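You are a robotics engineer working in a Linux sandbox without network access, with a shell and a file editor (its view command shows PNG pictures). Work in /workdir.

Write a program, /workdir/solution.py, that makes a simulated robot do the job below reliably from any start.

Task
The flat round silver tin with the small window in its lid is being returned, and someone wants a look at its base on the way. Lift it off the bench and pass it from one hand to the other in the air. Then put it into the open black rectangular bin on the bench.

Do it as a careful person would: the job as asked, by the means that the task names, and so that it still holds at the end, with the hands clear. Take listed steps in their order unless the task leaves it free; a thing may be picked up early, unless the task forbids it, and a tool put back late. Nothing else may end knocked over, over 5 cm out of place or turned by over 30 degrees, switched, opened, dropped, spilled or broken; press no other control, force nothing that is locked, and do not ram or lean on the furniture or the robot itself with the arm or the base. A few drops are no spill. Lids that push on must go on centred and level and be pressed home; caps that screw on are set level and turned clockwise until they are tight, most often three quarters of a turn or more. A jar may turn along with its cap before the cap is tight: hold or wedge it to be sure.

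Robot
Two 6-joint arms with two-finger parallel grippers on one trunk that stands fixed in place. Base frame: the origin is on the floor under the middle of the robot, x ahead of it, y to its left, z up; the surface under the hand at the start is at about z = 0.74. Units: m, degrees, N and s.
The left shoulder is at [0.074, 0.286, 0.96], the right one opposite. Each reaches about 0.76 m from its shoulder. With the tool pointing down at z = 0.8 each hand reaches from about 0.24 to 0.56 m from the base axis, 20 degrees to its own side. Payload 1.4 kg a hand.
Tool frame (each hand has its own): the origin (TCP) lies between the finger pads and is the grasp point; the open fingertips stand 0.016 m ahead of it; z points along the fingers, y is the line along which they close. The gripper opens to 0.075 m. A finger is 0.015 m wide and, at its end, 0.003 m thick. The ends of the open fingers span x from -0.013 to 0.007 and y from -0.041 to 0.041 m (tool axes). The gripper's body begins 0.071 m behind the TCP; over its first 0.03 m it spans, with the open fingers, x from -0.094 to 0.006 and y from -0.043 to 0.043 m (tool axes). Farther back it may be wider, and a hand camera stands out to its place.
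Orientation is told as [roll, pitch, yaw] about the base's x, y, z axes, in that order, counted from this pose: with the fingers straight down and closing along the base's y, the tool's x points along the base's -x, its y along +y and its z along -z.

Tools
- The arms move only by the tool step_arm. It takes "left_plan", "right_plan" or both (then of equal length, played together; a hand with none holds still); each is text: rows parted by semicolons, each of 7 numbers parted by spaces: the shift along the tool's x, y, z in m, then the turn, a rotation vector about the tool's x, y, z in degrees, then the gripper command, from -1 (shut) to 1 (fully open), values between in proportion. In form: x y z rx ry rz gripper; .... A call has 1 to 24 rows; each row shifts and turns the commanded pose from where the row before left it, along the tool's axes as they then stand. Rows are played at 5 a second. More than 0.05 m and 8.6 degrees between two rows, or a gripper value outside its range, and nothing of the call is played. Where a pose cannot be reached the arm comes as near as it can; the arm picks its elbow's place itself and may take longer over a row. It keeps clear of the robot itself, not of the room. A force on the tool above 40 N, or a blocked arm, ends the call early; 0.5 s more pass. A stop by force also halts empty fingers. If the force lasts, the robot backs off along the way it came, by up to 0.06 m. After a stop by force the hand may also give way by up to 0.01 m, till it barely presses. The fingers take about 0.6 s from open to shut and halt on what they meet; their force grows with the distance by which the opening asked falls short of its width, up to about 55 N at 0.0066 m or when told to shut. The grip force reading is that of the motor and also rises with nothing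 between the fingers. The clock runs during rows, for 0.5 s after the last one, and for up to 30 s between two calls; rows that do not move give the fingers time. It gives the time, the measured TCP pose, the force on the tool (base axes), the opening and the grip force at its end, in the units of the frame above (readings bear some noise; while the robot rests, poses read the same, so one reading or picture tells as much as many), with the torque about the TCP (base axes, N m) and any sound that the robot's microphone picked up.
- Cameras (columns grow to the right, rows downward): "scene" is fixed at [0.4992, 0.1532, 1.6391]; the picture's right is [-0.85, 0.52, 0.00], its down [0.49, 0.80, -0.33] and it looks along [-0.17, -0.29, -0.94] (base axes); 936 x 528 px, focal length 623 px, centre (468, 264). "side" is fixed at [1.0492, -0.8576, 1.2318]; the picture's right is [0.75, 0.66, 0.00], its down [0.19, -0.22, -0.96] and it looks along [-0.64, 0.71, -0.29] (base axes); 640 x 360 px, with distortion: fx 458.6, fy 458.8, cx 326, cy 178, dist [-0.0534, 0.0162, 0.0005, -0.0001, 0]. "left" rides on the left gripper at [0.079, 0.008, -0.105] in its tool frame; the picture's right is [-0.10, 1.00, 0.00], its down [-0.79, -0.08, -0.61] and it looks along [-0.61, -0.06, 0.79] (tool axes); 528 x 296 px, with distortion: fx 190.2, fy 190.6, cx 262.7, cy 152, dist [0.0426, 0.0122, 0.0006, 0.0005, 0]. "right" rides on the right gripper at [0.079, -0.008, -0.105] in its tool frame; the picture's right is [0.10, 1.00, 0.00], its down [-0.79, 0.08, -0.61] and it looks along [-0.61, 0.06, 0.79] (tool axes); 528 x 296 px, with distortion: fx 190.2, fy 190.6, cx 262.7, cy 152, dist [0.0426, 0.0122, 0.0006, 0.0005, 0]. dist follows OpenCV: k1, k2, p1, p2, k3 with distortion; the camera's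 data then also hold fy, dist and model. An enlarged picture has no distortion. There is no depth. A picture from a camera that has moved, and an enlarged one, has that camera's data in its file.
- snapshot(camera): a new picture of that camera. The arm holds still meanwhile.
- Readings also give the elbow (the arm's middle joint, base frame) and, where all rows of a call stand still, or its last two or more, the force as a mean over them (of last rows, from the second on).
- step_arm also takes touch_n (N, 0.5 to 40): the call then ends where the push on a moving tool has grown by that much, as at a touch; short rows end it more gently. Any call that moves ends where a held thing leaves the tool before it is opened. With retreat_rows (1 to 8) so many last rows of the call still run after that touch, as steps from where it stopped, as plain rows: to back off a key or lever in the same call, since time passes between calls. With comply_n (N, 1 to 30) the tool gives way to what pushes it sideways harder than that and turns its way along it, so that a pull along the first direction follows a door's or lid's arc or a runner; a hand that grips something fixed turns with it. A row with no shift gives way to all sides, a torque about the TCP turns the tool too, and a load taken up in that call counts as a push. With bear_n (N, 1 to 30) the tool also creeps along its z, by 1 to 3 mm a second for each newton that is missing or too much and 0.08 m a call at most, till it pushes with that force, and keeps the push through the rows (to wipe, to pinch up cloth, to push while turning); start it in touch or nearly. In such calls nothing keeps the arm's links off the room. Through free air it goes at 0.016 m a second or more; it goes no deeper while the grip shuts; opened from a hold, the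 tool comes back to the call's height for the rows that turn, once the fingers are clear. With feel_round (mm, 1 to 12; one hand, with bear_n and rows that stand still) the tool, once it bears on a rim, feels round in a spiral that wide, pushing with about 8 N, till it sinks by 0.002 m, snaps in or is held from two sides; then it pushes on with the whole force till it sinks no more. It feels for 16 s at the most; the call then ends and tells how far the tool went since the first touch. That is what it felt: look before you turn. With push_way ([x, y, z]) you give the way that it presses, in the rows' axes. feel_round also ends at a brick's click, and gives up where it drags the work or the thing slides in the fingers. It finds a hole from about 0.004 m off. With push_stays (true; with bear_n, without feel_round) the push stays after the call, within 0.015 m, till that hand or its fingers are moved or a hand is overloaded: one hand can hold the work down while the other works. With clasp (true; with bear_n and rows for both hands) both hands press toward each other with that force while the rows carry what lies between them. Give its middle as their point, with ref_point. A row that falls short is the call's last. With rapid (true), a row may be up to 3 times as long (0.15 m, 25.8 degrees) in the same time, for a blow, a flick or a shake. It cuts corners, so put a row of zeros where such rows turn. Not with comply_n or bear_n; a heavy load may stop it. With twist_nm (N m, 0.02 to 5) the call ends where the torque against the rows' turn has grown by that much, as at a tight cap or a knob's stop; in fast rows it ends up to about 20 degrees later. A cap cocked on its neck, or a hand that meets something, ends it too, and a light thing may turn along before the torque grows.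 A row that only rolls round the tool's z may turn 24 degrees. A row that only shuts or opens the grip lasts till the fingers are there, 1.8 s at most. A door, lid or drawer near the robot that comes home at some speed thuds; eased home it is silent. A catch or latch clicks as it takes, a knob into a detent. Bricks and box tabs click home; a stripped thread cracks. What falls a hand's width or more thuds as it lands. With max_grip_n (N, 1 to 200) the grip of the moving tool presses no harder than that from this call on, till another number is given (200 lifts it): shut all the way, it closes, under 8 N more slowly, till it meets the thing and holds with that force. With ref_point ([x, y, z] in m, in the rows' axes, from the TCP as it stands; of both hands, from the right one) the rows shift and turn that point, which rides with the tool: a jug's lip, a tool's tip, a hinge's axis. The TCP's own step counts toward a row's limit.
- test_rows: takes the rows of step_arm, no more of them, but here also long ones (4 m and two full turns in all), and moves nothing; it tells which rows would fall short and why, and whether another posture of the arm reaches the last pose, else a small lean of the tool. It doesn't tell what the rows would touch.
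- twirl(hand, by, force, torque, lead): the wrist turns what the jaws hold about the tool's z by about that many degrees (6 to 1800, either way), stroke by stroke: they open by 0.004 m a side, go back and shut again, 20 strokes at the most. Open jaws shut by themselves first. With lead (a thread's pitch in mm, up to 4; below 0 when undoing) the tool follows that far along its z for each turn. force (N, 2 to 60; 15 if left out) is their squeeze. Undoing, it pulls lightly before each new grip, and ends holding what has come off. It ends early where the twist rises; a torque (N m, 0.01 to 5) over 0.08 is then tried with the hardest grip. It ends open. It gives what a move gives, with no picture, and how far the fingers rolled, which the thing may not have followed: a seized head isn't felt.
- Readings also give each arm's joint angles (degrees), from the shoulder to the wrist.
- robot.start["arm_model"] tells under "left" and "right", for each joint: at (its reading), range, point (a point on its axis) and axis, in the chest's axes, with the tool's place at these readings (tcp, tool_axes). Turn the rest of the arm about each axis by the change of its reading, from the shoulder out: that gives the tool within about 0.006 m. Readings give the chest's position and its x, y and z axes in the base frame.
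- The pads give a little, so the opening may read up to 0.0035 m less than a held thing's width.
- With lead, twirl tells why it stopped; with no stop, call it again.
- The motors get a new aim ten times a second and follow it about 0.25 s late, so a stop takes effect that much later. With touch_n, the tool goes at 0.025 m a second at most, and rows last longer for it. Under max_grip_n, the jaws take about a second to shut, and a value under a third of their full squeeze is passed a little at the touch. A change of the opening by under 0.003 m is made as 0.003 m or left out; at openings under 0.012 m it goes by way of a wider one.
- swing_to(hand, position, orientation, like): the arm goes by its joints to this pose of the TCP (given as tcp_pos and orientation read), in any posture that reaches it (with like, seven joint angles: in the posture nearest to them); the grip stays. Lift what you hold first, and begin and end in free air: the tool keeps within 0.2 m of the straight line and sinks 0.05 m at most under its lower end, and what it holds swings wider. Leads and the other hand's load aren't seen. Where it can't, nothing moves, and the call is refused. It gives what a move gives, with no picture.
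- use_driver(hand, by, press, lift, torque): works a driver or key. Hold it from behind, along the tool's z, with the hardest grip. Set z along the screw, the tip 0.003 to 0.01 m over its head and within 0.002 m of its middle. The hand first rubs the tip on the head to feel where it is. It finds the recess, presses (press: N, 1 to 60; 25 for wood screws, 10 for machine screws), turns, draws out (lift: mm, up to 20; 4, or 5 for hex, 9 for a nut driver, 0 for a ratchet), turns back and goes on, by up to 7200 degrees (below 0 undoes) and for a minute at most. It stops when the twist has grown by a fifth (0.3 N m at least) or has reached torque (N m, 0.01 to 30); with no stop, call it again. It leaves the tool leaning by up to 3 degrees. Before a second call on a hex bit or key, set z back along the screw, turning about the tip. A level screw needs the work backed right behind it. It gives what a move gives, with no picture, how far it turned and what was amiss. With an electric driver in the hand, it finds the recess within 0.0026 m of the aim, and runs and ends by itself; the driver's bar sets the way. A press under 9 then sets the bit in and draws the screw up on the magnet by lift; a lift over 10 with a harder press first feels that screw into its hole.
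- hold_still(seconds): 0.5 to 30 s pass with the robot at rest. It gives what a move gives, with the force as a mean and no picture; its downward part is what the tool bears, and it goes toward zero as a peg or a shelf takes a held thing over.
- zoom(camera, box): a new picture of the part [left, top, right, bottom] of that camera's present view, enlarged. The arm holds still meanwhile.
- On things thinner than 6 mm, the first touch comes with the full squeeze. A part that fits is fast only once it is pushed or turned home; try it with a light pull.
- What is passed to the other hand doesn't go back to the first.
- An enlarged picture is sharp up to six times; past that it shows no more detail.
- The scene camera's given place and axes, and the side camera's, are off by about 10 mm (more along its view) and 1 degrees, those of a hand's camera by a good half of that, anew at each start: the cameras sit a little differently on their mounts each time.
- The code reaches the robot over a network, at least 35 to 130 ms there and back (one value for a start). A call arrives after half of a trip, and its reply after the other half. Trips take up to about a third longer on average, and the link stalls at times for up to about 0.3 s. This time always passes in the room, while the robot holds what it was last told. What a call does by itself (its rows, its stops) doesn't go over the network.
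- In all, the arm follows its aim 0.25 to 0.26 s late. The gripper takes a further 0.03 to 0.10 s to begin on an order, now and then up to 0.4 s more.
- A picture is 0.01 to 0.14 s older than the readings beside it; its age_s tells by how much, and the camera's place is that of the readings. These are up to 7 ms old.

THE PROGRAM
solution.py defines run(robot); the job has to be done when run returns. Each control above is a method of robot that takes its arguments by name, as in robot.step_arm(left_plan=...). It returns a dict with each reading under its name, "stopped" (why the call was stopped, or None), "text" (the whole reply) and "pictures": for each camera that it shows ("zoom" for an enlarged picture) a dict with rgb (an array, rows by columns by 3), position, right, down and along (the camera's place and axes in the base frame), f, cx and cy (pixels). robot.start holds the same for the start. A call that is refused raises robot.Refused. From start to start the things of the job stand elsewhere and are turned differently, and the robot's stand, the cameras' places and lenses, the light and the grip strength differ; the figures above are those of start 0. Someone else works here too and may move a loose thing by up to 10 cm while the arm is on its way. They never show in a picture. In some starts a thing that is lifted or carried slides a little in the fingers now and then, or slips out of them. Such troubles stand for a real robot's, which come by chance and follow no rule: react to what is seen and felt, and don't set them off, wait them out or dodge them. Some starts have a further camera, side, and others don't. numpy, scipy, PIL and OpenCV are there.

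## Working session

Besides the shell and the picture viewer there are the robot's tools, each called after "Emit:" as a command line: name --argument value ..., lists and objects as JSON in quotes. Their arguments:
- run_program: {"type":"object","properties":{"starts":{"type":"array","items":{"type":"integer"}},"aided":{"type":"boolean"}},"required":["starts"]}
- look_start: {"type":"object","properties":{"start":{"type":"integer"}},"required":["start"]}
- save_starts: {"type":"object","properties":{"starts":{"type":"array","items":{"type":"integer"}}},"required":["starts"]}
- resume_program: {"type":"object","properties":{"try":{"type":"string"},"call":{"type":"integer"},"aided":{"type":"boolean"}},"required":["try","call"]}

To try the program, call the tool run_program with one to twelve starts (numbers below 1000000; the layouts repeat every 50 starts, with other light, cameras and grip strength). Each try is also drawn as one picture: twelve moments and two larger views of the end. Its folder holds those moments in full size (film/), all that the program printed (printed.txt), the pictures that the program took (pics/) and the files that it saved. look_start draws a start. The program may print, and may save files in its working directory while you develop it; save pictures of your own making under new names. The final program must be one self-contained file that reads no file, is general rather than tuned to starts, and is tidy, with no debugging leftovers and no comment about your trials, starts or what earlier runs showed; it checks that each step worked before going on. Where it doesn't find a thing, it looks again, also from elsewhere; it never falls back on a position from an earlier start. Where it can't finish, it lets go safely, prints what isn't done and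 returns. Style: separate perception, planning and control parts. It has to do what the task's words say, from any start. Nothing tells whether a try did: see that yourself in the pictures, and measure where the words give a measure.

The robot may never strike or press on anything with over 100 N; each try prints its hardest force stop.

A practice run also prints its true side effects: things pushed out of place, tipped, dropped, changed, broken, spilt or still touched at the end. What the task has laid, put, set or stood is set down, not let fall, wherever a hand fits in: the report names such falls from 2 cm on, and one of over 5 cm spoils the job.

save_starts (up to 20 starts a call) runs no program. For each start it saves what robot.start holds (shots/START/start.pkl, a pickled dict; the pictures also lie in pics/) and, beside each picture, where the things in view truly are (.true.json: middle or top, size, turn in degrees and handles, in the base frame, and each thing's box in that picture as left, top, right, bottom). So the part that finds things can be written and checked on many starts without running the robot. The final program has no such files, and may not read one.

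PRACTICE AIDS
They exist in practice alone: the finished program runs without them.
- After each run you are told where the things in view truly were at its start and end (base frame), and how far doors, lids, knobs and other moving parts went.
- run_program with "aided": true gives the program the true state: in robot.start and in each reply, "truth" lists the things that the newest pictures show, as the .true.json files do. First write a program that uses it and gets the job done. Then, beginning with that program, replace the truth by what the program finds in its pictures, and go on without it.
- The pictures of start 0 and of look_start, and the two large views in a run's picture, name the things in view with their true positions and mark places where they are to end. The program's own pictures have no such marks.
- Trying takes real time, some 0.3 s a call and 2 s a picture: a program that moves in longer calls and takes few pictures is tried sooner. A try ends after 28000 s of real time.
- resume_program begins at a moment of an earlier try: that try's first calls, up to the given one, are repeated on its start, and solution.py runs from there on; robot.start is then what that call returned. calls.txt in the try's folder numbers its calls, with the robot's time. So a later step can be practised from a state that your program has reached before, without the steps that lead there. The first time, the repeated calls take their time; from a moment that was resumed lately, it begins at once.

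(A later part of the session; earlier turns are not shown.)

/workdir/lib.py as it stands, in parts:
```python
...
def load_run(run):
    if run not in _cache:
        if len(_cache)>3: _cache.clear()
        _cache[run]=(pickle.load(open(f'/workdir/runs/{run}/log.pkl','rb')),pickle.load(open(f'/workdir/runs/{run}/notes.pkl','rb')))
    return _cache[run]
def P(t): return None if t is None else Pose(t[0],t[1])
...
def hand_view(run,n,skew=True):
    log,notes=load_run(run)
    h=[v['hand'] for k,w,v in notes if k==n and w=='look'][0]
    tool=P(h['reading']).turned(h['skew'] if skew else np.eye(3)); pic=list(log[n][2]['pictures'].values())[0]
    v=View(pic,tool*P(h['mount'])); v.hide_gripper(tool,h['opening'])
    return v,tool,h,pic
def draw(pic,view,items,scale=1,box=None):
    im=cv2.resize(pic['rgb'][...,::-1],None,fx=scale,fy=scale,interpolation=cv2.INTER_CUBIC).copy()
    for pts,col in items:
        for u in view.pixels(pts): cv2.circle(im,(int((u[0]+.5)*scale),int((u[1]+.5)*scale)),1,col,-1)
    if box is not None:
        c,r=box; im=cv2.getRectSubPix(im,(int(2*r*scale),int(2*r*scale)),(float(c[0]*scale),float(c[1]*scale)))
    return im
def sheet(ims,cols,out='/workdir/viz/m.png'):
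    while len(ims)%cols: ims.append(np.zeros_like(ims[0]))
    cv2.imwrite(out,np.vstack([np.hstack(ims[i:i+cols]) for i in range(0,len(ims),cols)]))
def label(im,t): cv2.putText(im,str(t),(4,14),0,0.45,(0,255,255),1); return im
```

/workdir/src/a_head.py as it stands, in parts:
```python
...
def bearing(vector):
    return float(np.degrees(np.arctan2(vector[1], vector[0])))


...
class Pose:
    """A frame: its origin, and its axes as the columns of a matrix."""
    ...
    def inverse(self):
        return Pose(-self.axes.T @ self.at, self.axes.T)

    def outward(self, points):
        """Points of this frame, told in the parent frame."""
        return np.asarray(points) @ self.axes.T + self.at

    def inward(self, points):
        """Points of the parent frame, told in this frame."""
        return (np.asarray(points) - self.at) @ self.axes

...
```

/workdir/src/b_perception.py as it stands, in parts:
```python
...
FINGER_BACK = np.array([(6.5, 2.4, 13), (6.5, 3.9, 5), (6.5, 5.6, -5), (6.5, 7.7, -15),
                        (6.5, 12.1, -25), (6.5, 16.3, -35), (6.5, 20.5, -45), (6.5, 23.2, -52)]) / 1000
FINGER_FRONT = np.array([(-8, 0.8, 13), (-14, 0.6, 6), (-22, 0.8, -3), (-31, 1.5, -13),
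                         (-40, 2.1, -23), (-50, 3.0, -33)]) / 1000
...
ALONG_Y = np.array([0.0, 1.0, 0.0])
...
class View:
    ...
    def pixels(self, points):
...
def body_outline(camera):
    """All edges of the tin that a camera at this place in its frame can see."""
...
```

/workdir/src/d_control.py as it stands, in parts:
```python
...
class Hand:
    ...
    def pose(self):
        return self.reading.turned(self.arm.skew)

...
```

```bash
cd /workdir && cat src/e_job.py src/z_dev.py
```

```text
# ======================================================================================
# The job
# ======================================================================================

ATTEMPTS = 10
FIXED_CAMERA_SLANT = 1.0
HAND_CAMERA_SLANT = 5.0
# A hand camera that is some degrees off its reading sees the bench this much higher or lower.
SEEMING_HEIGHTS = (-0.03, -0.015, 0.0, 0.015, 0.03)


class Job:
    """The steps in their order. After a setback it goes on from wherever the tin then is."""

    def __init__(self, robot):
        self.robot = robot
        self.hands = [Hand(robot, side) for side in ("right", "left")]
        self.bin = None
        self.free_spots = []
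        self.lid_up = True
        self.lifted = self.shown = self.placed = False
        self.taker = None

    @property
    def holder(self):
        return next((hand for hand in self.hands if hand.held is not None), None)

    def do(self):
        for _ in range(ATTEMPTS):
            try:
                self.carry_on()
                print("Done: the tin was passed from hand to hand and lies in the bin.")
                return
            except (Setback, self.robot.Refused) as setback:
                note("SETBACK", why=setback)
                print(f"Setback: {setback}.")
            except Impasse as impasse:
                print(f"Can't go on: {impasse}.")
                break
        self.give_up()

    def carry_on(self):
        if self.holder is None:
            tin_at = self.survey()
            self.placed = self.taker is not None and lies_in(self.bin, tin_at)
            if not self.placed:
                self.pick_up(tin_at)
        if not self.placed:
            if not self.shown:
                self.show_base()
            if self.taker is None:
                self.pass_over()
            self.put_in_bin()
        self.park()

    def park(self):
        for hand in self.hands:
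            hand.park()

    # ---- Looking --------------------------------------------------------------------

    def views(self):
        """Pictures of the bench from one place after another, each with how far it may be out of level."""
        self.park()
        for camera in ("scene", "side"):
            if camera in self.robot.start["pictures"]:
                picture = self.robot.snapshot(camera=camera)["pictures"][camera]
                yield View(picture, camera_pose(picture)), FIXED_CAMERA_SLANT
        for hand in self.hands:
            for lookout in LOOKOUTS:
                hand.travel(hand.arm.own(lookout))
                yield hand.look(), HAND_CAMERA_SLANT
            hand.park()

    def spot_tin(self, view, places, slant):
        """The tin lying flat near one of these places, or None. Once handled, it may lie on its lid."""
        for lid_up in (True, False) if self.lifted else (True,):
            tin = find_tin(view, places, slant, lid_up)
            if tin:
                self.lid_up = lid_up
                return tin
        return None

    def survey(self):
        """Find the bin and, unless a hand holds it, the tin; tell roughly where the tin lies."""
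        bin_pose = tin_at = None
        for view, slant in self.views():
            seen = bin_pose is None and find_bin(view, bench_places(0.01, 0.0), slant)
            if seen:
                self.bin = bin_pose = upright(*on_bench(view, seen.at, 0.0), bearing(seen.axes[:, 0]))
            if self.holder is None and tin_at is None:
                seen = self.spot_tin(view, bench_places(0.005, TIN_HEIGHT / 2), slant)
                tin_at = on_bench(view, seen.at, TIN_HEIGHT / 2) if seen else None
            note("survey", bin=bin_pose, tin=tin_at, lid_up=self.lid_up)
            if bin_pose and (self.holder or tin_at is not None):
                return tin_at
        raise Impasse(f"the {'tin' if bin_pose else 'bin'} is nowhere to be seen")

    # ---- Picking up -----------------------------------------------------------------

    def choose_hand(self, tin_at):
        """A hand that reaches the tin, with its way to it. Once passed, the tin stays with the taker."""
        def detour(hand):
            return np.linalg.norm(tin_at - hand.arm.base) - np.linalg.norm(self.bin.at - hand.arm.base)

        for hand in [self.taker] if self.taker else sorted(self.hands, key=detour):
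            pick = plan_pick(hand.arm, tin_at, self.bin, [], rough=True)
            if pick:
                return hand, pick
        raise Impasse("the tin lies out of reach")

    def size_up(self, hand, pick, rough):
        """From the overlook, or else from beside it, tell where the tin truly lies and how to take it."""
        for aside in ([0.0, 0.0, 0.0], [-0.02, 0.05, 0.03], [-0.02, -0.05, 0.03]):
            hand.travel(pick.overlook(rough).shifted(turn("z", pick.heading) @ aside))
            view = hand.look()
            seen = self.spot_tin(view, places_near(rough, 0.13, 0.005, SEEMING_HEIGHTS), HAND_CAMERA_SLANT)
            if seen:
                break
        else:
            raise Setback("the tin is not where it was seen")
        clutter = seen.inward(find_clutter(view, seen))
        tin = hand.level_by(seen)
        if np.linalg.norm(tin.at - rough) < 0.05:
            self.bin = self.bin.shifted(tin.at - rough)
        pick = plan_pick(hand.arm, tin.at, self.bin, tin.outward(clutter))
        note("size up", hand=hand, tin=tin, bin=self.bin, clutter=len(clutter), pick=pick, lid_up=self.lid_up)
        if pick is None:
            raise Setback("there is no way to the tin")
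        return tin.at, pick

    def line_up(self, hand, pick, tin_at):
        """Hover before the tin till two looks agree on where it lies; tell where that is."""
        for glance in range(4):
            hand.settle(pick.hover(tin_at), 0.003, 0.7)
            seen = find_tin(hand.look(), places_near(tin_at, 0.02, 0.004), HAND_CAMERA_SLANT, self.lid_up)
            if seen is None or np.linalg.norm(seen.at - tin_at) > 0.02:
                break
            before, tin_at = tin_at, hand.level_by(seen).at
            note("line up", hand=hand, tin=tin_at)
            if glance > 0 and np.linalg.norm(tin_at - before) < 0.003:
                return tin_at
            hand.wait(0.5)
        raise Setback("the tin has moved")

    def pick_up(self, rough):
        hand, pick = self.choose_hand(rough)
        for other in self.hands:
            if other is not hand:
                other.park()
        tin_at, pick = self.size_up(hand, pick, rough)
        hand.travel(pick.overlook(tin_at))
        tin_at = self.line_up(hand, pick, tin_at)
        hand.settle(pick.grip(tin_at), 0.003, 0.25)
        hand.grasp(hand.pose.inverse() * upright(*tin_at, pick.heading), 2 * TIN_RADIUS)
        self.lifted = True
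        self.free_spots = [tin_at * [1, 1, 0] + UP * BENCH_Z]
        hand.slide(hand.pose.shifted(0.04 * UP), 0.5)
        hand.slide(pick.overlook(tin_at), 0.7)
        hand.look()

    # ---- Showing and passing --------------------------------------------------------

    def show_base(self):
        hand = self.holder
        hand.rise()
        if self.lid_up:
            hand.travel(plan_showing(hand.arm, hand.held))
        hand.wait(2.0)
        self.shown = True

    def receive(self, taker, way):
        """Bring the taking hand to the tin and shut it there."""
        taker.travel(way.overlook())
        seen = find_raised_tin(taker.look(), way.tin, 0.04, HAND_CAMERA_SLANT)
        if seen:
            # From afar, the taker's skew spoils its view along the lid as much as the readings are off.
            way.tin = Pose(way.tin.outward(way.tin.inward(seen.at) * [0.5, 0.5, 1.0]), way.tin.axes)
        taker.slide(way.grip(IN_LINE))
        try:
            for short, reach in ((0.045, 0.03), (0.012, 0.02)):
                taker.settle(way.grip(short), 0.006, 0.4)
                way.tin = find_raised_tin(taker.look(), way.tin, reach, HAND_CAMERA_SLANT) or way.tin
            taker.settle(way.grip(), 0.003, 0.25)
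            taker.grasp(Pose(taker.pose.inward(way.tin.at), way.in_tin.axes.T), TIN_HEIGHT)
            taker.look()
            if np.linalg.norm(taker.held.at - way.in_tin.inverse().at) > 0.012:
                raise Setback(f"the {taker.side} hand has a poor hold of the tin")
        except Setback:
            taker.open()
            taker.slide(way.grip(IN_LINE), 0.5)
            raise

    def pass_over(self):
        giver = self.holder
        taker = next(hand for hand in self.hands if hand is not giver)
        taker.park()
        giver.wait(0.5)
        way = plan_passing(giver.arm, taker.arm, giver.held, self.bin)
        giver.travel(way.tin * giver.held.inverse())
        giver.look()
        giver.wait(0.5)
        way.tin = giver.pose * giver.held
        note("passing", tin=way.tin)
        self.free_spots.append(way.tin.at * [1, 1, 0] + UP * BENCH_Z)
        self.receive(taker, way)
        self.taker = taker
        away = (giver.pose * giver.held).axes @ [-0.06, 0.0, 0.04]
        giver.open()
        giver.slide(giver.pose.shifted(away), 0.5)
        giver.park()
        taker.wait(0.5)

    # ---- Putting down ---------------------------------------------------------------

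    def plan_way_down(self, hand, spots):
        placing = plan_placing(hand.arm, self.bin, spots, hand.held, hand.opening, hand.pose)
        if placing is None:
            raise Setback("there is no way to set the tin down")
        note("placing", room=placing.room, tool=self.bin * placing.tool, held=hand.held)
        return placing

    def spot_bin(self, view):
        """The bin in a hand camera's view: about where it was last seen, else farther off, else None."""
        yaw = bearing(self.bin.axes[:, 0])
        for reach, yaws in ((0.05, np.arange(-8, 9, 4)), (0.13, np.arange(-45, 46, 7.5))):
            places = places_near(self.bin.at, reach, 0.01, SEEMING_HEIGHTS[1:-1])
            seen = find_bin(view, places, HAND_CAMERA_SLANT, yaw + yaws)
            if seen:
                return seen
        return None

    def follow_bin(self, hand):
        """Note where the hand now sees the bin; tell how far that is from where it was thought to be."""
        before, seen = self.bin, self.spot_bin(hand.look())
        if seen is None:
            self.survey()
            raise Setback("the bin was not where it had been seen")
        self.bin = hand.level_by(seen)
        note("follow bin", hand=hand, seen=seen, bin=self.bin)
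        return self.bin.gap_to(before)[0]

    def set_down(self, hand, placing):
        """From just over the rim, lower the tin till it stands, let it go and draw the hand out."""
        hand.settle(placing.station(self.bin, RIM_DISTANCE), 0.003, 0.7)
        hand.settle(placing.station(self.bin, 0.03), 0.004, 0.35, tries=2)
        overreach = hand.settle(placing.station(self.bin, 0).shifted(-0.004 * UP), 0.007, 0.15, tries=2)
        note("down", gap=hand.pose.at - placing.station(self.bin, 0).at, overreach=overreach)
        hand.slide(hand.pose.shifted(-0.6 * overreach), 0.5)
        hand.open(placing.opening)
        hand.slide(placing.station(self.bin, 0.05), 0.2)
        hand.slide(placing.station(self.bin, LOOKING_DISTANCE), 0.6)

    def put_in_bin(self):
        hand = self.holder
        hand.rise()
        hand.travel(self.plan_way_down(hand, BIN_SPOTS).station(self.bin, LOOKING_DISTANCE))
        self.follow_bin(hand)
        placing = self.plan_way_down(hand, BIN_SPOTS)
        hand.travel(placing.station(self.bin, LOOKING_DISTANCE))
        for extra in (0.03, 0.0, 0.0, 0.0):
            hand.settle(placing.station(self.bin, RIM_DISTANCE + extra), 0.005, 0.7)
            shift = self.follow_bin(hand)
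            if shift > 0.03:
                raise Setback("the bin has moved")
            if shift < 0.008 and not extra:
                break
        self.set_down(hand, placing)
        view = hand.look()
        bin_pose = self.spot_bin(view)
        tin = bin_pose and self.spot_tin(view, bin_pose.outward(BIN_SPOTS + UP * TIN_HEIGHT / 2), HAND_CAMERA_SLANT)
        note("check", tin=tin)
        if tin is None or not lies_in(bin_pose, tin.at):
            raise Setback("the tin is not yet seen in the bin")
        self.placed = True

    def give_up(self):
        """Lay a held tin on a free part of the bench, draw the hands back and tell what is left."""
        try:
            self.park()
            hand = self.holder
            if hand:
                placing = self.plan_way_down(hand, self.bin.inward(self.free_spots))
                hand.travel(placing.station(self.bin, LOOKING_DISTANCE))
                self.set_down(hand, placing)
                hand.park()
        except (Setback, self.robot.Refused) as setback:
            print(f"While drawing back: {setback}.")
        steps = {"lifting the tin": self.lifted, "showing its base": self.shown,
                 "passing it to the other hand": self.taker is not None,
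                 "putting it in the bin": self.placed, "letting it go": self.holder is None}
        print("Not done:", ", ".join(step for step, done in steps.items() if not done) or "drawing the hands back")


def run(robot):
    Job(robot).do()


# ---- development only ----
import pickle as _pickle, time as _time, traceback as _tb
np.set_printoptions(precision=1, suppress=True, linewidth=200)
_LOG = []
_TRUTH = {}

def _fmt(v):
    if isinstance(v, Pose):
        return "(%s z%s yaw %.0f)" % (v.at * 1000, v.axes[:, 2] * 57.3, bearing(v.axes[:, 0]))
    if isinstance(v, Sighting):
        return "%s sight %.2f fit %.2f" % (_fmt(v.pose), v.in_sight, v.fitting)
    if isinstance(v, Hand):
        return "%s skew %s" % (_fmt(v.pose), turn_vector(v.arm.skew))
    if isinstance(v, np.ndarray):
        return str(v * 1000)
    if isinstance(v, float):
        return "%.4f" % v
    return str(v)

_TEXT, _NOTES = [], []
def _say(*a): _TEXT.append(" ".join(str(x) for x in a))
def _plain(v):
    if isinstance(v, Pose): return (v.at, v.axes)
    if isinstance(v, Sighting): return (v.pose.at, v.pose.axes, v.in_sight, v.fitting)
    if isinstance(v, Hand): return dict(side=v.side, reading=_plain(v.reading), skew=v.arm.skew, mount=_plain(v.mount), opening=v.opening, held=_plain(v.held))
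    if isinstance(v, (np.ndarray, float, int, str, bool, type(None))): return v
    return str(v)

def note(what, **values):
    _NOTES.append((len(_LOG) - 1, what, {k: _plain(v) for k, v in values.items()}))
    if what != "look" and not what.endswith("?"): _say("##", what, " ".join("%s=%s" % (k, _fmt(v)) for k, v in values.items()))

class _Proxy:
    def __init__(self, robot):
        self._robot, self.start, self.Refused = robot, robot.start, robot.Refused
        _LOG.append(("start", {}, robot.start))
    def __getattr__(self, name):
        def call(**kw):
            reply = getattr(self._robot, name)(**kw)
            _LOG.append((name, kw, reply))
            n = len(_LOG) - 1
            if name in ("step_arm", "hold_still"):
                side = "left" if "left_plan" in kw else "right"
                odd = {k: v for k, v in reply.items() if not k.startswith(("left_", "right_", "chest", "left joints", "right joints")) and k not in ("text", "t", "pictures", "truth") and v}
                _say("%3d t%5.1f %s %s rows %d %s at %s F %s w %.1f/%.1f q %s %s" % (n, reply["t"], name[:4], side[0], kw.get(side + "_plan", "").count(";") + 1,
                      {k: v for k, v in kw.items() if "plan" not in k} or "", np.array(reply[side + "_tcp_pos"]) * 1000, reply[side + "_wrist_force"],
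                      reply["left_grip_width"] * 1000, reply["right_grip_width"] * 1000, np.round(reply[side + "_joint angles"]).astype(int)[[0, 1, 3, 4, 5, 6]], odd or ""))
            else:
                t = [x for x in reply.get("truth", []) if x["name"] in ("desiccant tin", "returns bin")] if isinstance(reply.get("truth"), list) else []
                _say("%3d %s %s" % (n, name, kw), " ".join("%s %s yaw %s tilt %s" % (x["name"][-3:], x["centre"], x["yaw"], x["tilt"]) for x in t))
            return reply
        return call

_run = run
def run(robot):
    try:
        _run(_Proxy(robot))
    except Exception:
        print(_tb.format_exc())
    open("dev.txt", "w").write("\n".join(_TEXT) + "\n")
    _pickle.dump(_NOTES, open("notes.pkl", "wb"))
    _pickle.dump(_LOG, open("log.pkl", "wb"))
```

```bash
cd /workdir && for f in lib.py binset.py t24.py t30.py t31.py t32.py t19.py st.py; do echo "#### $f"; cat $f; done; ls runs
```

```text
#### lib.py
import glob,pickle,sys,time
exec(''.join(open(f).read() for f in sorted(glob.glob('/workdir/src/[a-d]_*.py'))))
def note(*a,**k): pass
from kin import load,ori2R
np.set_printoptions(precision=1,suppress=True,linewidth=200)
_cache={}
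def load_run(run):
    if run not in _cache:
        if len(_cache)>3: _cache.clear()
        _cache[run]=(pickle.load(open(f'/workdir/runs/{run}/log.pkl','rb')),pickle.load(open(f'/workdir/runs/{run}/notes.pkl','rb')))
    return _cache[run]
def P(t): return None if t is None else Pose(t[0],t[1])
def truth(reply,name):
    for x in reply.get('truth') or []:
        if x['name']==name: return x
def hand_view(run,n,skew=True):
    log,notes=load_run(run)
    h=[v['hand'] for k,w,v in notes if k==n and w=='look'][0]
    tool=P(h['reading']).turned(h['skew'] if skew else np.eye(3)); pic=list(log[n][2]['pictures'].values())[0]
    v=View(pic,tool*P(h['mount'])); v.hide_gripper(tool,h['opening'])
    return v,tool,h,pic
def draw(pic,view,items,scale=1,box=None):
    im=cv2.resize(pic['rgb'][...,::-1],None,fx=scale,fy=scale,interpolation=cv2.INTER_CUBIC).copy()
    for pts,col in items:
        for u in view.pixels(pts): cv2.circle(im,(int((u[0]+.5)*scale),int((u[1]+.5)*scale)),1,col,-1)
    if box is not None:
        c,r=box; im=cv2.getRectSubPix(im,(int(2*r*scale),int(2*r*scale)),(float(c[0]*scale),float(c[1]*scale)))
    return im
def sheet(ims,cols,out='/workdir/viz/m.png'):
    while len(ims)%cols: ims.append(np.zeros_like(ims[0]))
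    cv2.imwrite(out,np.vstack([np.hstack(ims[i:i+cols]) for i in range(0,len(ims),cols)]))
def label(im,t): cv2.putText(im,str(t),(4,14),0,0.45,(0,255,255),1); return im
#### binset.py
import lib
from lib import *
import os
np.set_printoptions(precision=0)
def get(*pref):
    cases=[]
    for run in sorted(os.listdir('runs')):
        if not run.startswith(pref): continue
        log,notes=load_run(run)
        ks=sorted({k for k,w,v in notes if w=='bin?' and log[k][1]['camera'] in('left','right')})
        for k in ks:
            v,tool,h,pic=hand_view(run,k,skew=False)
            if h['held'] is None: continue
            hf=[x for kk,w,x in notes if kk==k and w=='held'][0]
            held=P(hf['held']); v.hide(tin_hull(tool*held))
            tb,tt=truth(log[k][2],'returns bin'),truth(log[k][2],'desiccant tin')
            if not(tb and tt): continue
            cases.append((run,k,v,tool*held,tb,tt))
    return cases
N=[]
lib.note=lambda w,**k: N.append((w,k))
def evaluate(name,cases,wl=1):
    rng=np.random.default_rng(0); E=[];F=[];L=[];T=[];t0=time.time(); W=[]
    for run,k,v,tin,tb,tt in cases:
        o,dy=rng.uniform(-.02,.02,3)*[1,1,.5],rng.uniform(-3,3)
        b=np.array(tb['centre'])*[1,1,0]+[0,0,.74]; N.clear()
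        lib.find_bin(v,places_near(b+o,0.05,0.01,[-.015,0,.015]),5.0,tb['yaw']+dy+np.arange(-8,9,4))
        err=lambda x:(x['fit'].pose.inward(tin.at)-upright(*b,tb['yaw']).inward(tt['centre']))*1e3
        x=max((x for _,x in N),key=lambda x:x['fit'].fitting+wl*x['likeness'])
        E.append(err(x)); F.append(x['fit'].fitting); L.append(x['likeness']); T.append(angle_between(tin.axes[:,2],x['fit'].pose.axes[:,2])-tt['tilt'])
        W.append(max([y['fit'].fitting+wl*y['likeness'] for _,y in N if np.linalg.norm(err(y))>20]+[0])-F[-1]-wl*L[-1])
    E=np.array(E); n=np.linalg.norm(E,axis=1)
    print(name,'mean',E.mean(0),'std',np.round(E.std(0),1).tolist(),'med %.1f'%np.median(n),np.sort(n)[-5:],'tilt %.1f/%.1f'%(np.mean(T),np.std(T)),'fit',np.sort(F)[:3]*100,'lik',np.sort(L)[:3]*100,'margin',np.sort(W)[-4:]*100,[cases[i][0][-2:]+':%d'%cases[i][1] for i in np.argsort(-n)[:3]],'%.2fs'%((time.time()-t0)/len(E)),flush=True)
#### t24.py
from binset import *
cases=get(*sys.argv[1:]); print(len(cases)); rng=np.random.default_rng(1); E=[]
for run,k,v,tin,tb,tt in cases:
    o,dy=rng.uniform(-.015,.015,3)*[1,1,.5],rng.uniform(-3,3)
    b=np.array(tb['centre'])*[1,1,0]+[0,0,.74]
    p=lib.find_bin(v,places_near(b+o,0.05,0.01,[-.015,0,.015]),5.0,tb['yaw']+dy+np.arange(-8,9,4))
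    E.append(np.linalg.norm(p.inward(tin.at)-upright(*b,tb['yaw']).inward(tt['centre']))*1e3 if p else 999)
print(np.median(E),np.sort(E)[-8:],[cases[i][:2] for i in np.argsort(E)[-3:]])
#### t30.py
import lib
from lib import *
import os
np.set_printoptions(precision=0)
N=[]
lib.note=lambda w,**k: N.append((w,k))
ims=[]
for run in sorted(os.listdir('runs')):
    if not run.startswith(tuple(sys.argv[2:])): continue
    log,notes=load_run(run); line=run[-2:]+' '; first=None
    for k,w,x in notes:
        if w!='held': continue
        v,tool,h,pic=hand_view(run,k); N.clear()
        if h['side']=='left' and first is None: first=P(x['was'])
        was=first if h['side']=='left' else P(x['was'])
        g=find_held_tin(v,tool,was); b=max((y for ww,y in N if ww=='held?'),key=lambda y:y['score'])
        line+='%s%s%.0f/%.0f '%(h['side'][0],g and (g.at[[0,2]]*1e3),b['fit'].fitting*100,b['score']*100)
        if x['held'] is not None and g and np.linalg.norm(g.at-x['held'][0])>0.003: line+='* '
    print(line.replace('.',''),flush=True)
#### t31.py
import lib
from lib import *
import os
np.set_printoptions(precision=0)
rows=[]
for run in sorted(os.listdir('runs')):
    if not run.startswith(tuple(sys.argv[1:])): continue
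    log,notes=load_run(run)
    R=[(k,x) for k,w,x in notes if w=='raised']; H=[(k,x) for k,w,x in notes if w=='held' and log[k][1]['camera']=='left']
    if len(R)<3 or len(H)<2: continue
    v,tool,h,pic=hand_view(run,H[0][0]); held=P(H[1][1]['held']).at
    if run=='010_start15': held=np.array([.013,0,.021])
    true=tool.outward(held); E=[(P(R[0][1]['expected']).at-true)@tool.axes]+[((P(x['seen']).at-true)@tool.axes if x['seen'] else np.full(3,np.nan)) for k,x in R[:3]]
    rows.append(E); print(run[-7:],' '.join(str(e*1e3) for e in E).replace('.',''),'held',held*1e3,'hand off plan',(tool.at-P(R[2][1]['seen']).at)@tool.axes*1e3 if R[2][1]['seen'] else None)
rows=np.array(rows)*1e3; np.set_printoptions(precision=1); print(np.nanmean(rows,0)); print(np.nanstd(rows,0))
#### t32.py
import lib
from lib import *
np.set_printoptions(precision=0)
ims=[]
for run in sys.argv[1:]:
    log,notes=load_run(run)
    R=[(k,x) for k,w,x in notes if w=='raised']; H=[(k,x) for k,w,x in notes if w=='held' and log[k][1]['camera']=='left']
    v,tool,h,pic=hand_view(run,H[0][0]); held=P(H[1][1]['held']).at
    if run=='010_start15': held=np.array([.013,0,.021])
    true=tool.outward(held)
    for k,x in R[1:3]:
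        print(run,k,' '.join('%s %.2f/%.2f'%((y['fit'][0]-true)@tool.axes*1e3,y['fit'][3],y['score']) for kk,w,y in notes if kk==k and w=='raised?').replace('. ',' '))
        v,t,h,pic=hand_view(run,k); p=P(x['seen']); q=Pose(true,P(R[0][1]['expected']).axes)
        ims.append(label(draw(pic,v,[(p.outward(body_outline(p.inward(v.pose.at)).points),(0,0,255)),(q.outward(body_outline(q.inward(v.pose.at)).points),(0,255,0))],3.3,(v.pixels(true[None])[0],65)),run[4:]+' %d'%k))
sheet(ims,3)
#### t19.py
from lib import *
ims=[]
for a in sys.argv[1:]:
    run,n=a.split(':'); n=int(n); v,tool,h,pic=hand_view(run,n); log,notes=load_run(run)
    vs=[x for k,w,x in notes if k==n and w=='bin?']; b=max(vs,key=lambda v:v['fit'][3]+v['likeness']); p=Pose(*b['fit'][:2])
    o=bin_outline(p.inward(v.pose.at))
    if h['held'] is not None: v.hide(tin_hull(tool*P(h['held'])))
    off,cl=nearby_edges(v,p,o,2.0); s=v.tones_at(p.outward(o.points))[1]; f=s&((np.abs(off)<=1.25)&(cl>0.3)).any(1)
    pic=dict(pic); pic['rgb']=(255*(pic['rgb']/255.)**0.6).astype(np.uint8)
    ims.append(label(draw(pic,v,[(p.outward(o.points[f]),(0,255,0)),(p.outward(o.points[s&~f]),(0,0,255))],1.25),a))
sheet(ims,2)
#### st.py
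from lib import *
import os
np.set_printoptions(precision=0)
for run in sorted(os.listdir('runs')):
    if not run.startswith(tuple(sys.argv[1:])): continue
    log,notes=load_run(run); line=run+' '
    for k,w,v in notes:
        t=truth(log[k][2],'desiccant tin')
        if w=='held' and t: line+='%d%s%s '%(k,log[k][1]['camera'][0],(v['fit'][0]-t['centre'])*1e3)
    print(line)
    line='      pass: '
    exp=None
    for k,w,v in notes:
        if w=='passing': exp=P(v['tin'])
        if w=='raised': line+='%s s%.2f tilt %.0f | '%((v['seen'][0]-exp.at)*1e3,v['score'],angle_between(v['seen'][1][:,2],exp.axes[:,2])) if v['seen'] else 'None | '
    print(line)
004_start2
005_start2
006_start0
006_start1
006_start11
006_start12
006_start13
006_start14
006_start15
006_start3
006_start4
006_start6
006_start7
006_start8
007_start0
007_start1
007_start13
007_start3
007_start39
007_start7
008_start10
008_start22
008_start32
008_start36
008_start39
008_start5
009_start16
009_start18
009_start19
009_start21
009_start25
009_start35
009_start43
009_start45
009_start5
009_start9
010_start11
010_start12
010_start14
010_start15
010_start18
010_start2
010_start4
010_start6
010_start8
010_start9
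```

```bash
cd /workdir && python3 t32.py 010_start15 008_start39 009_start35 && python3 t31.py 007 008 009 010
```

```text
010_start15 32 [-13   4 -14.] 0.72/0.97 [-4 -1  8.] 0.73/0.87 [-12   4 -14.] 0.76/1.00 [-14   4   0.] 0.70/0.88 [-12   5  -3.] 0.71/0.89 [-3 -2  6.] 0.75/0.87
010_start15 34 [-15   3  -4.] 0.66/0.91 [-10   3  -7.] 0.64/0.84 [-22   3  -8.] 0.46/0.64 [ -9   6 -19.] 0.63/0.71 [-9  3  1.] 0.64/0.83 [-17   3   0.] 0.57/0.81
008_start39 32 [-0 -1  1.] 0.78/0.93 [-0 -1  1.] 0.78/0.93 [ 5  1 -7.] 0.78/0.90 [-10  -2  -4.] 0.54/0.67 [ -4  -0 -13.] 0.75/0.95 [ 1 -3 19.] 0.53/0.58
008_start39 34 [ -2  -1 -11.] 0.70/0.89 [-3 -1 -9.] 0.68/0.87 [ -8  -1 -19.] 0.54/0.70 [ 3 -0 -4.] 0.75/1.00 [ 6 -0 -7.] 0.77/1.00 [ -3  -1 -10.] 0.68/0.88
009_start35 28 [-1  1  1.] 0.83/1.08 [ 3  2 -3.] 0.81/1.03 [-9  5 -8.] 0.84/1.09 [-16   3  -3.] 0.70/0.93 [ -8   2 -14.] 0.68/0.83 [-1  1  2.] 0.83/1.08
009_start35 30 [ -8   4 -11.] 0.73/0.91 [-1  1  1.] 0.80/0.94 [-8  3 -2.] 0.66/0.70 [-11   4 -14.] 0.67/0.72 [-0  0  0.] 0.80/0.93 [-16   1  -3.] 0.71/0.79
start10 [ 1 -5  4] [1 0 9] [-1 -0  4] [-0  0  1] held [-3.  0. 17.] hand off plan [  3.  -0. -17.]
start22 [ 1 -1 -5] [-8  2  5] [-1  3  3] [-1 -0  3] held [ 0.  0. 13.] hand off plan [  1.   0. -16.]
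start32 [-5 -6 -6] [-4 -3  5] [-1  1  0] [ 0 -0 -3] held [-1.  0. 19.] hand off plan [  1.   0. -16.]
start36 [-8 12  9] [-9 -1 13] [-3  0  3] [-2 -0  2] held [-1.  0. 14.] hand off plan [  4.   0. -16.]
start39 [-4  4  1] [-0 -2  5] [ -4  -0 -13] [ 6 -0 -7] held [-10.   0.  23.] hand off plan [  5.   0. -16.]
start16 [-0 -2  5] [9 1 3] [-1  0  5] [-1 -0  3] held [-1.  0. 13.] hand off plan [  2.   0. -16.]
start18 [-9 11 -7] [-23  -2  16] [ 0  1 -4] [-1 -0  2] held [ 0.  0. 14.] hand off plan [  1.   0. -16.]
start19 [ -4  -2 -13] [ 2 -1 -0] [ 1  0 -4] [ 0  0 -4] held [-2. -0. 22.] hand off plan [  2.  -0. -17.]
start21 [-0 -2  2] [ 1  3 10] [-1  0  5] [-1  0  3] held [-1.  0. 13.] hand off plan [  2.  -0. -17.]
start25 [-9 11  2] [-13  -6  17] [-1 -1  0] [-0  1  1] held [-4.  0. 16.] hand off plan [  4.  -1. -17.]
start35 [ 2 -0 -0] [ 1  2 -3] [-9  5 -8] [-1  1  1] held [-1.  0. 15.] hand off plan [  1.  -1. -17.]
start43 [-6 -3 -6] [-6 -4 19] [-1 -2  3] [-0 -0  1] held [-0.  0. 16.] hand off plan [  1.   0. -17.]
start45 [-6  8  2] [ 0 -2  6] [-0  0 -1] [-0  0 -1] held [-2. -0. 18.] hand off plan [  2.  -0. -17.]
_start5 [-7  9 -8] [-14  -2  12] [-1  1  1] [0 1 0] held [-2.  0. 16.] hand off plan [  2.  -1. -17.]
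_start9 [-1 -1 -8] [-5  2  6] [-1  1  2] [-0  0  1] held [-1.  0. 16.] hand off plan [  1.  -0. -17.]
start11 [3 1 0] [-3  5 10] [-2  1  4] [-0  1  1] held [-0.  0. 15.] hand off plan [  1.  -1. -16.]
start12 [-2  5 -2] [-6 -2  7] [-1 -0  0] [-1 -0  0] held [-1.  0. 16.] hand off plan [  2.   0. -16.]
start14 [-5  1  8] [ 5 -5 10] [ 3 -1  0] [0 0 1] held [-2. -0. 15.] hand off plan [  1.  -0. -16.]
start15 [ 2 -9  8] [ 5 -3 -1] [-12   4 -14] [-15   3  -4] held [13.  0. 21.] hand off plan [  2.  -3. -17.]
start18 [-7  9 -6] [-24  -1  16] [-3  2 -0] [-0  1 -1] held [-1.  0. 15.] hand off plan [  1.  -1. -14.]
_start2 [ 3  3 -9] [-4  6 -7] [ 1  2 -5] [ 1  1 -5] held [-2.  0. 20.] hand off plan [  1.  -1. -16.]
_start4 [-8  8  1] [-10  -2  17] [-0 -1  1] [ 3  1 -2] held [-5.  0. 19.] hand off plan [  2.  -1. -16.]
_start6 [-10  10   0] [-4 -0  9] [-1 -0  3] [-1  1  2] held [-2.  0. 14.] hand off plan [  3.  -1. -16.]
_start8 [-3  1 -7] [-9  3  2] [-2  1  3] [-1 -0  2] held [-0.  0. 14.] hand off plan [  1.   0. -17.]
_start9 [ -1  -2 -14] [-4  2 -1] [ 0  2 -5] [ 3 -0 -7] held [-6.  0. 25.] hand off plan [  3.   0. -18.]
[[-3.2  2.4 -1.9]
 [-4.7 -0.4  7.4]
 [-1.8  0.8 -0.7]
 [-0.5  0.3 -0.4]]
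[[4.  5.9 6.2]
 [7.8 2.8 6.7]
 [2.9 1.5 5. ]
 [3.4 0.7 2.9]]
```

View /workdir/viz/m.png

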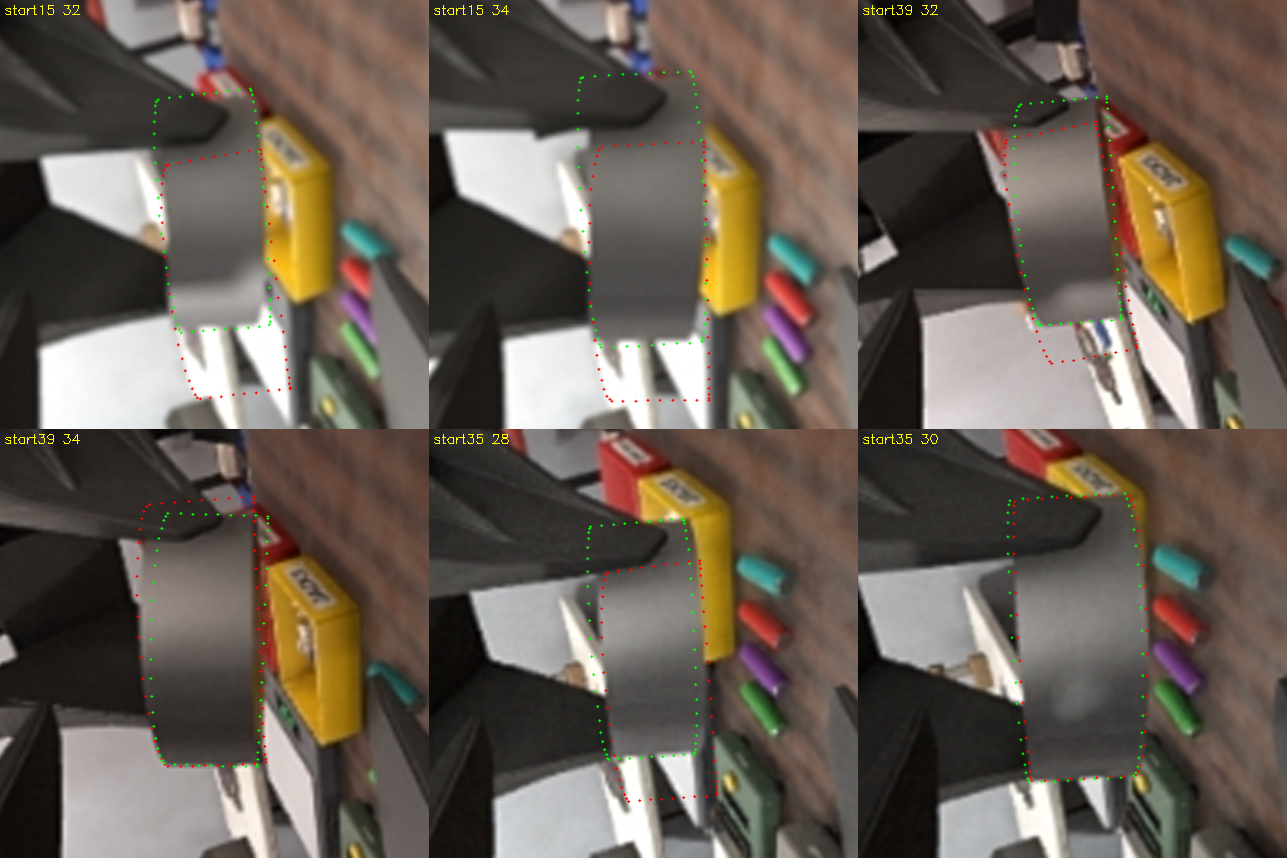

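```bash
cd /workdir && cat > passset.py <<'E'
import lib
from lib import *
import os
np.set_printoptions(precision=0)
def get(*pref):
    cases=[]
    for run in sorted(os.listdir('runs')):
        if not run.startswith(pref): continue
        log,notes=load_run(run)
        R=[(k,x) for k,w,x in notes if w=='raised']
        if len(R)<3: continue
        taker=log[R[0][0]][1]['camera']
        H=[(k,x) for k,w,x in notes if w=='held' and log[k][1]['camera']==taker and k>R[2][0]]
        G=[(k,x) for k,w,x in notes if w=='held' and log[k][1]['camera']!=taker and k<R[0][0]]
        if len(H)<2 or H[1][1]['held'] is None: continue
        v,tool,h,pic=hand_view(run,H[0][0]); held=P(H[1][1]['held'])
        if run=='010_start15': held=Pose(np.array([.013,0,.021]),held.axes)
        gheld=P(G[-1][1]['held']) or P(hand_view(run,G[-1][0])[2]['held'])
        cases.append(dict(run=run,true=tool.outward(held.at),tool=tool,held=held,looks=[R[0][0],R[1][0],R[2][0],H[0][0]],exp0=P(R[0][1]['expected']),exp=P(R[1][1]['expected']),gheld=gheld,was=P(h['held']),
            views=[hand_view(run,k) for k in (R[0][0],R[1][0],R[2][0],H[0][0])]))
    return cases
E
cat > t33.py <<'E'
from passset import *
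cases=get('007','008','009','010'); print(len(cases))
ims=[]
for c in cases[::2][:12]:
    v,t,h,pic=c['views'][int(sys.argv[1])]; q=Pose(c['true'],c['exp0'].axes); g=q*c['gheld'].inverse()
    f=np.vstack([FINGER_BACK,FINGER_FRONT])+ALONG_Y*0.033
    print(c['run'],bearing(q.inward(v.pose.at)),c['gheld'].at*1e3)
    ims.append(label(draw(pic,v,[(q.outward(body_outline(q.inward(v.pose.at)).points),(0,255,0)),(g.outward(f),(0,0,255)),(g.outward(f*[1,-1,1]),(255,0,0))],2.2,(v.pixels(c['true'][None])[0],72)),c['run'][4:]))
sheet(ims,4)
E
python3 t33.py 2
```

```text
25
008_start10 46.87002884095387 [-1.  0. 11.]
008_start32 47.058962524004365 [3. 0. 9.]
008_start39 44.02987865069842 [-2.  0. 15.]
009_start18 46.57398171814894 [-1.  0.  9.]
009_start21 44.715049500608735 [ 1. -0. 12.]
009_start35 41.79981409550089 [3. 0. 9.]
009_start45 45.597809205201415 [ 1.  0. 11.]
009_start9 47.75167036924868 [-0. -0. 14.]
010_start12 47.197071363038695 [11.  0. 22.]
010_start15 41.81951306783967 [ 2.  0. 10.]
010_start2 43.713454051166345 [ 4.  0. 10.]
010_start6 44.76022764247267 [ 3.  0. 12.]
```

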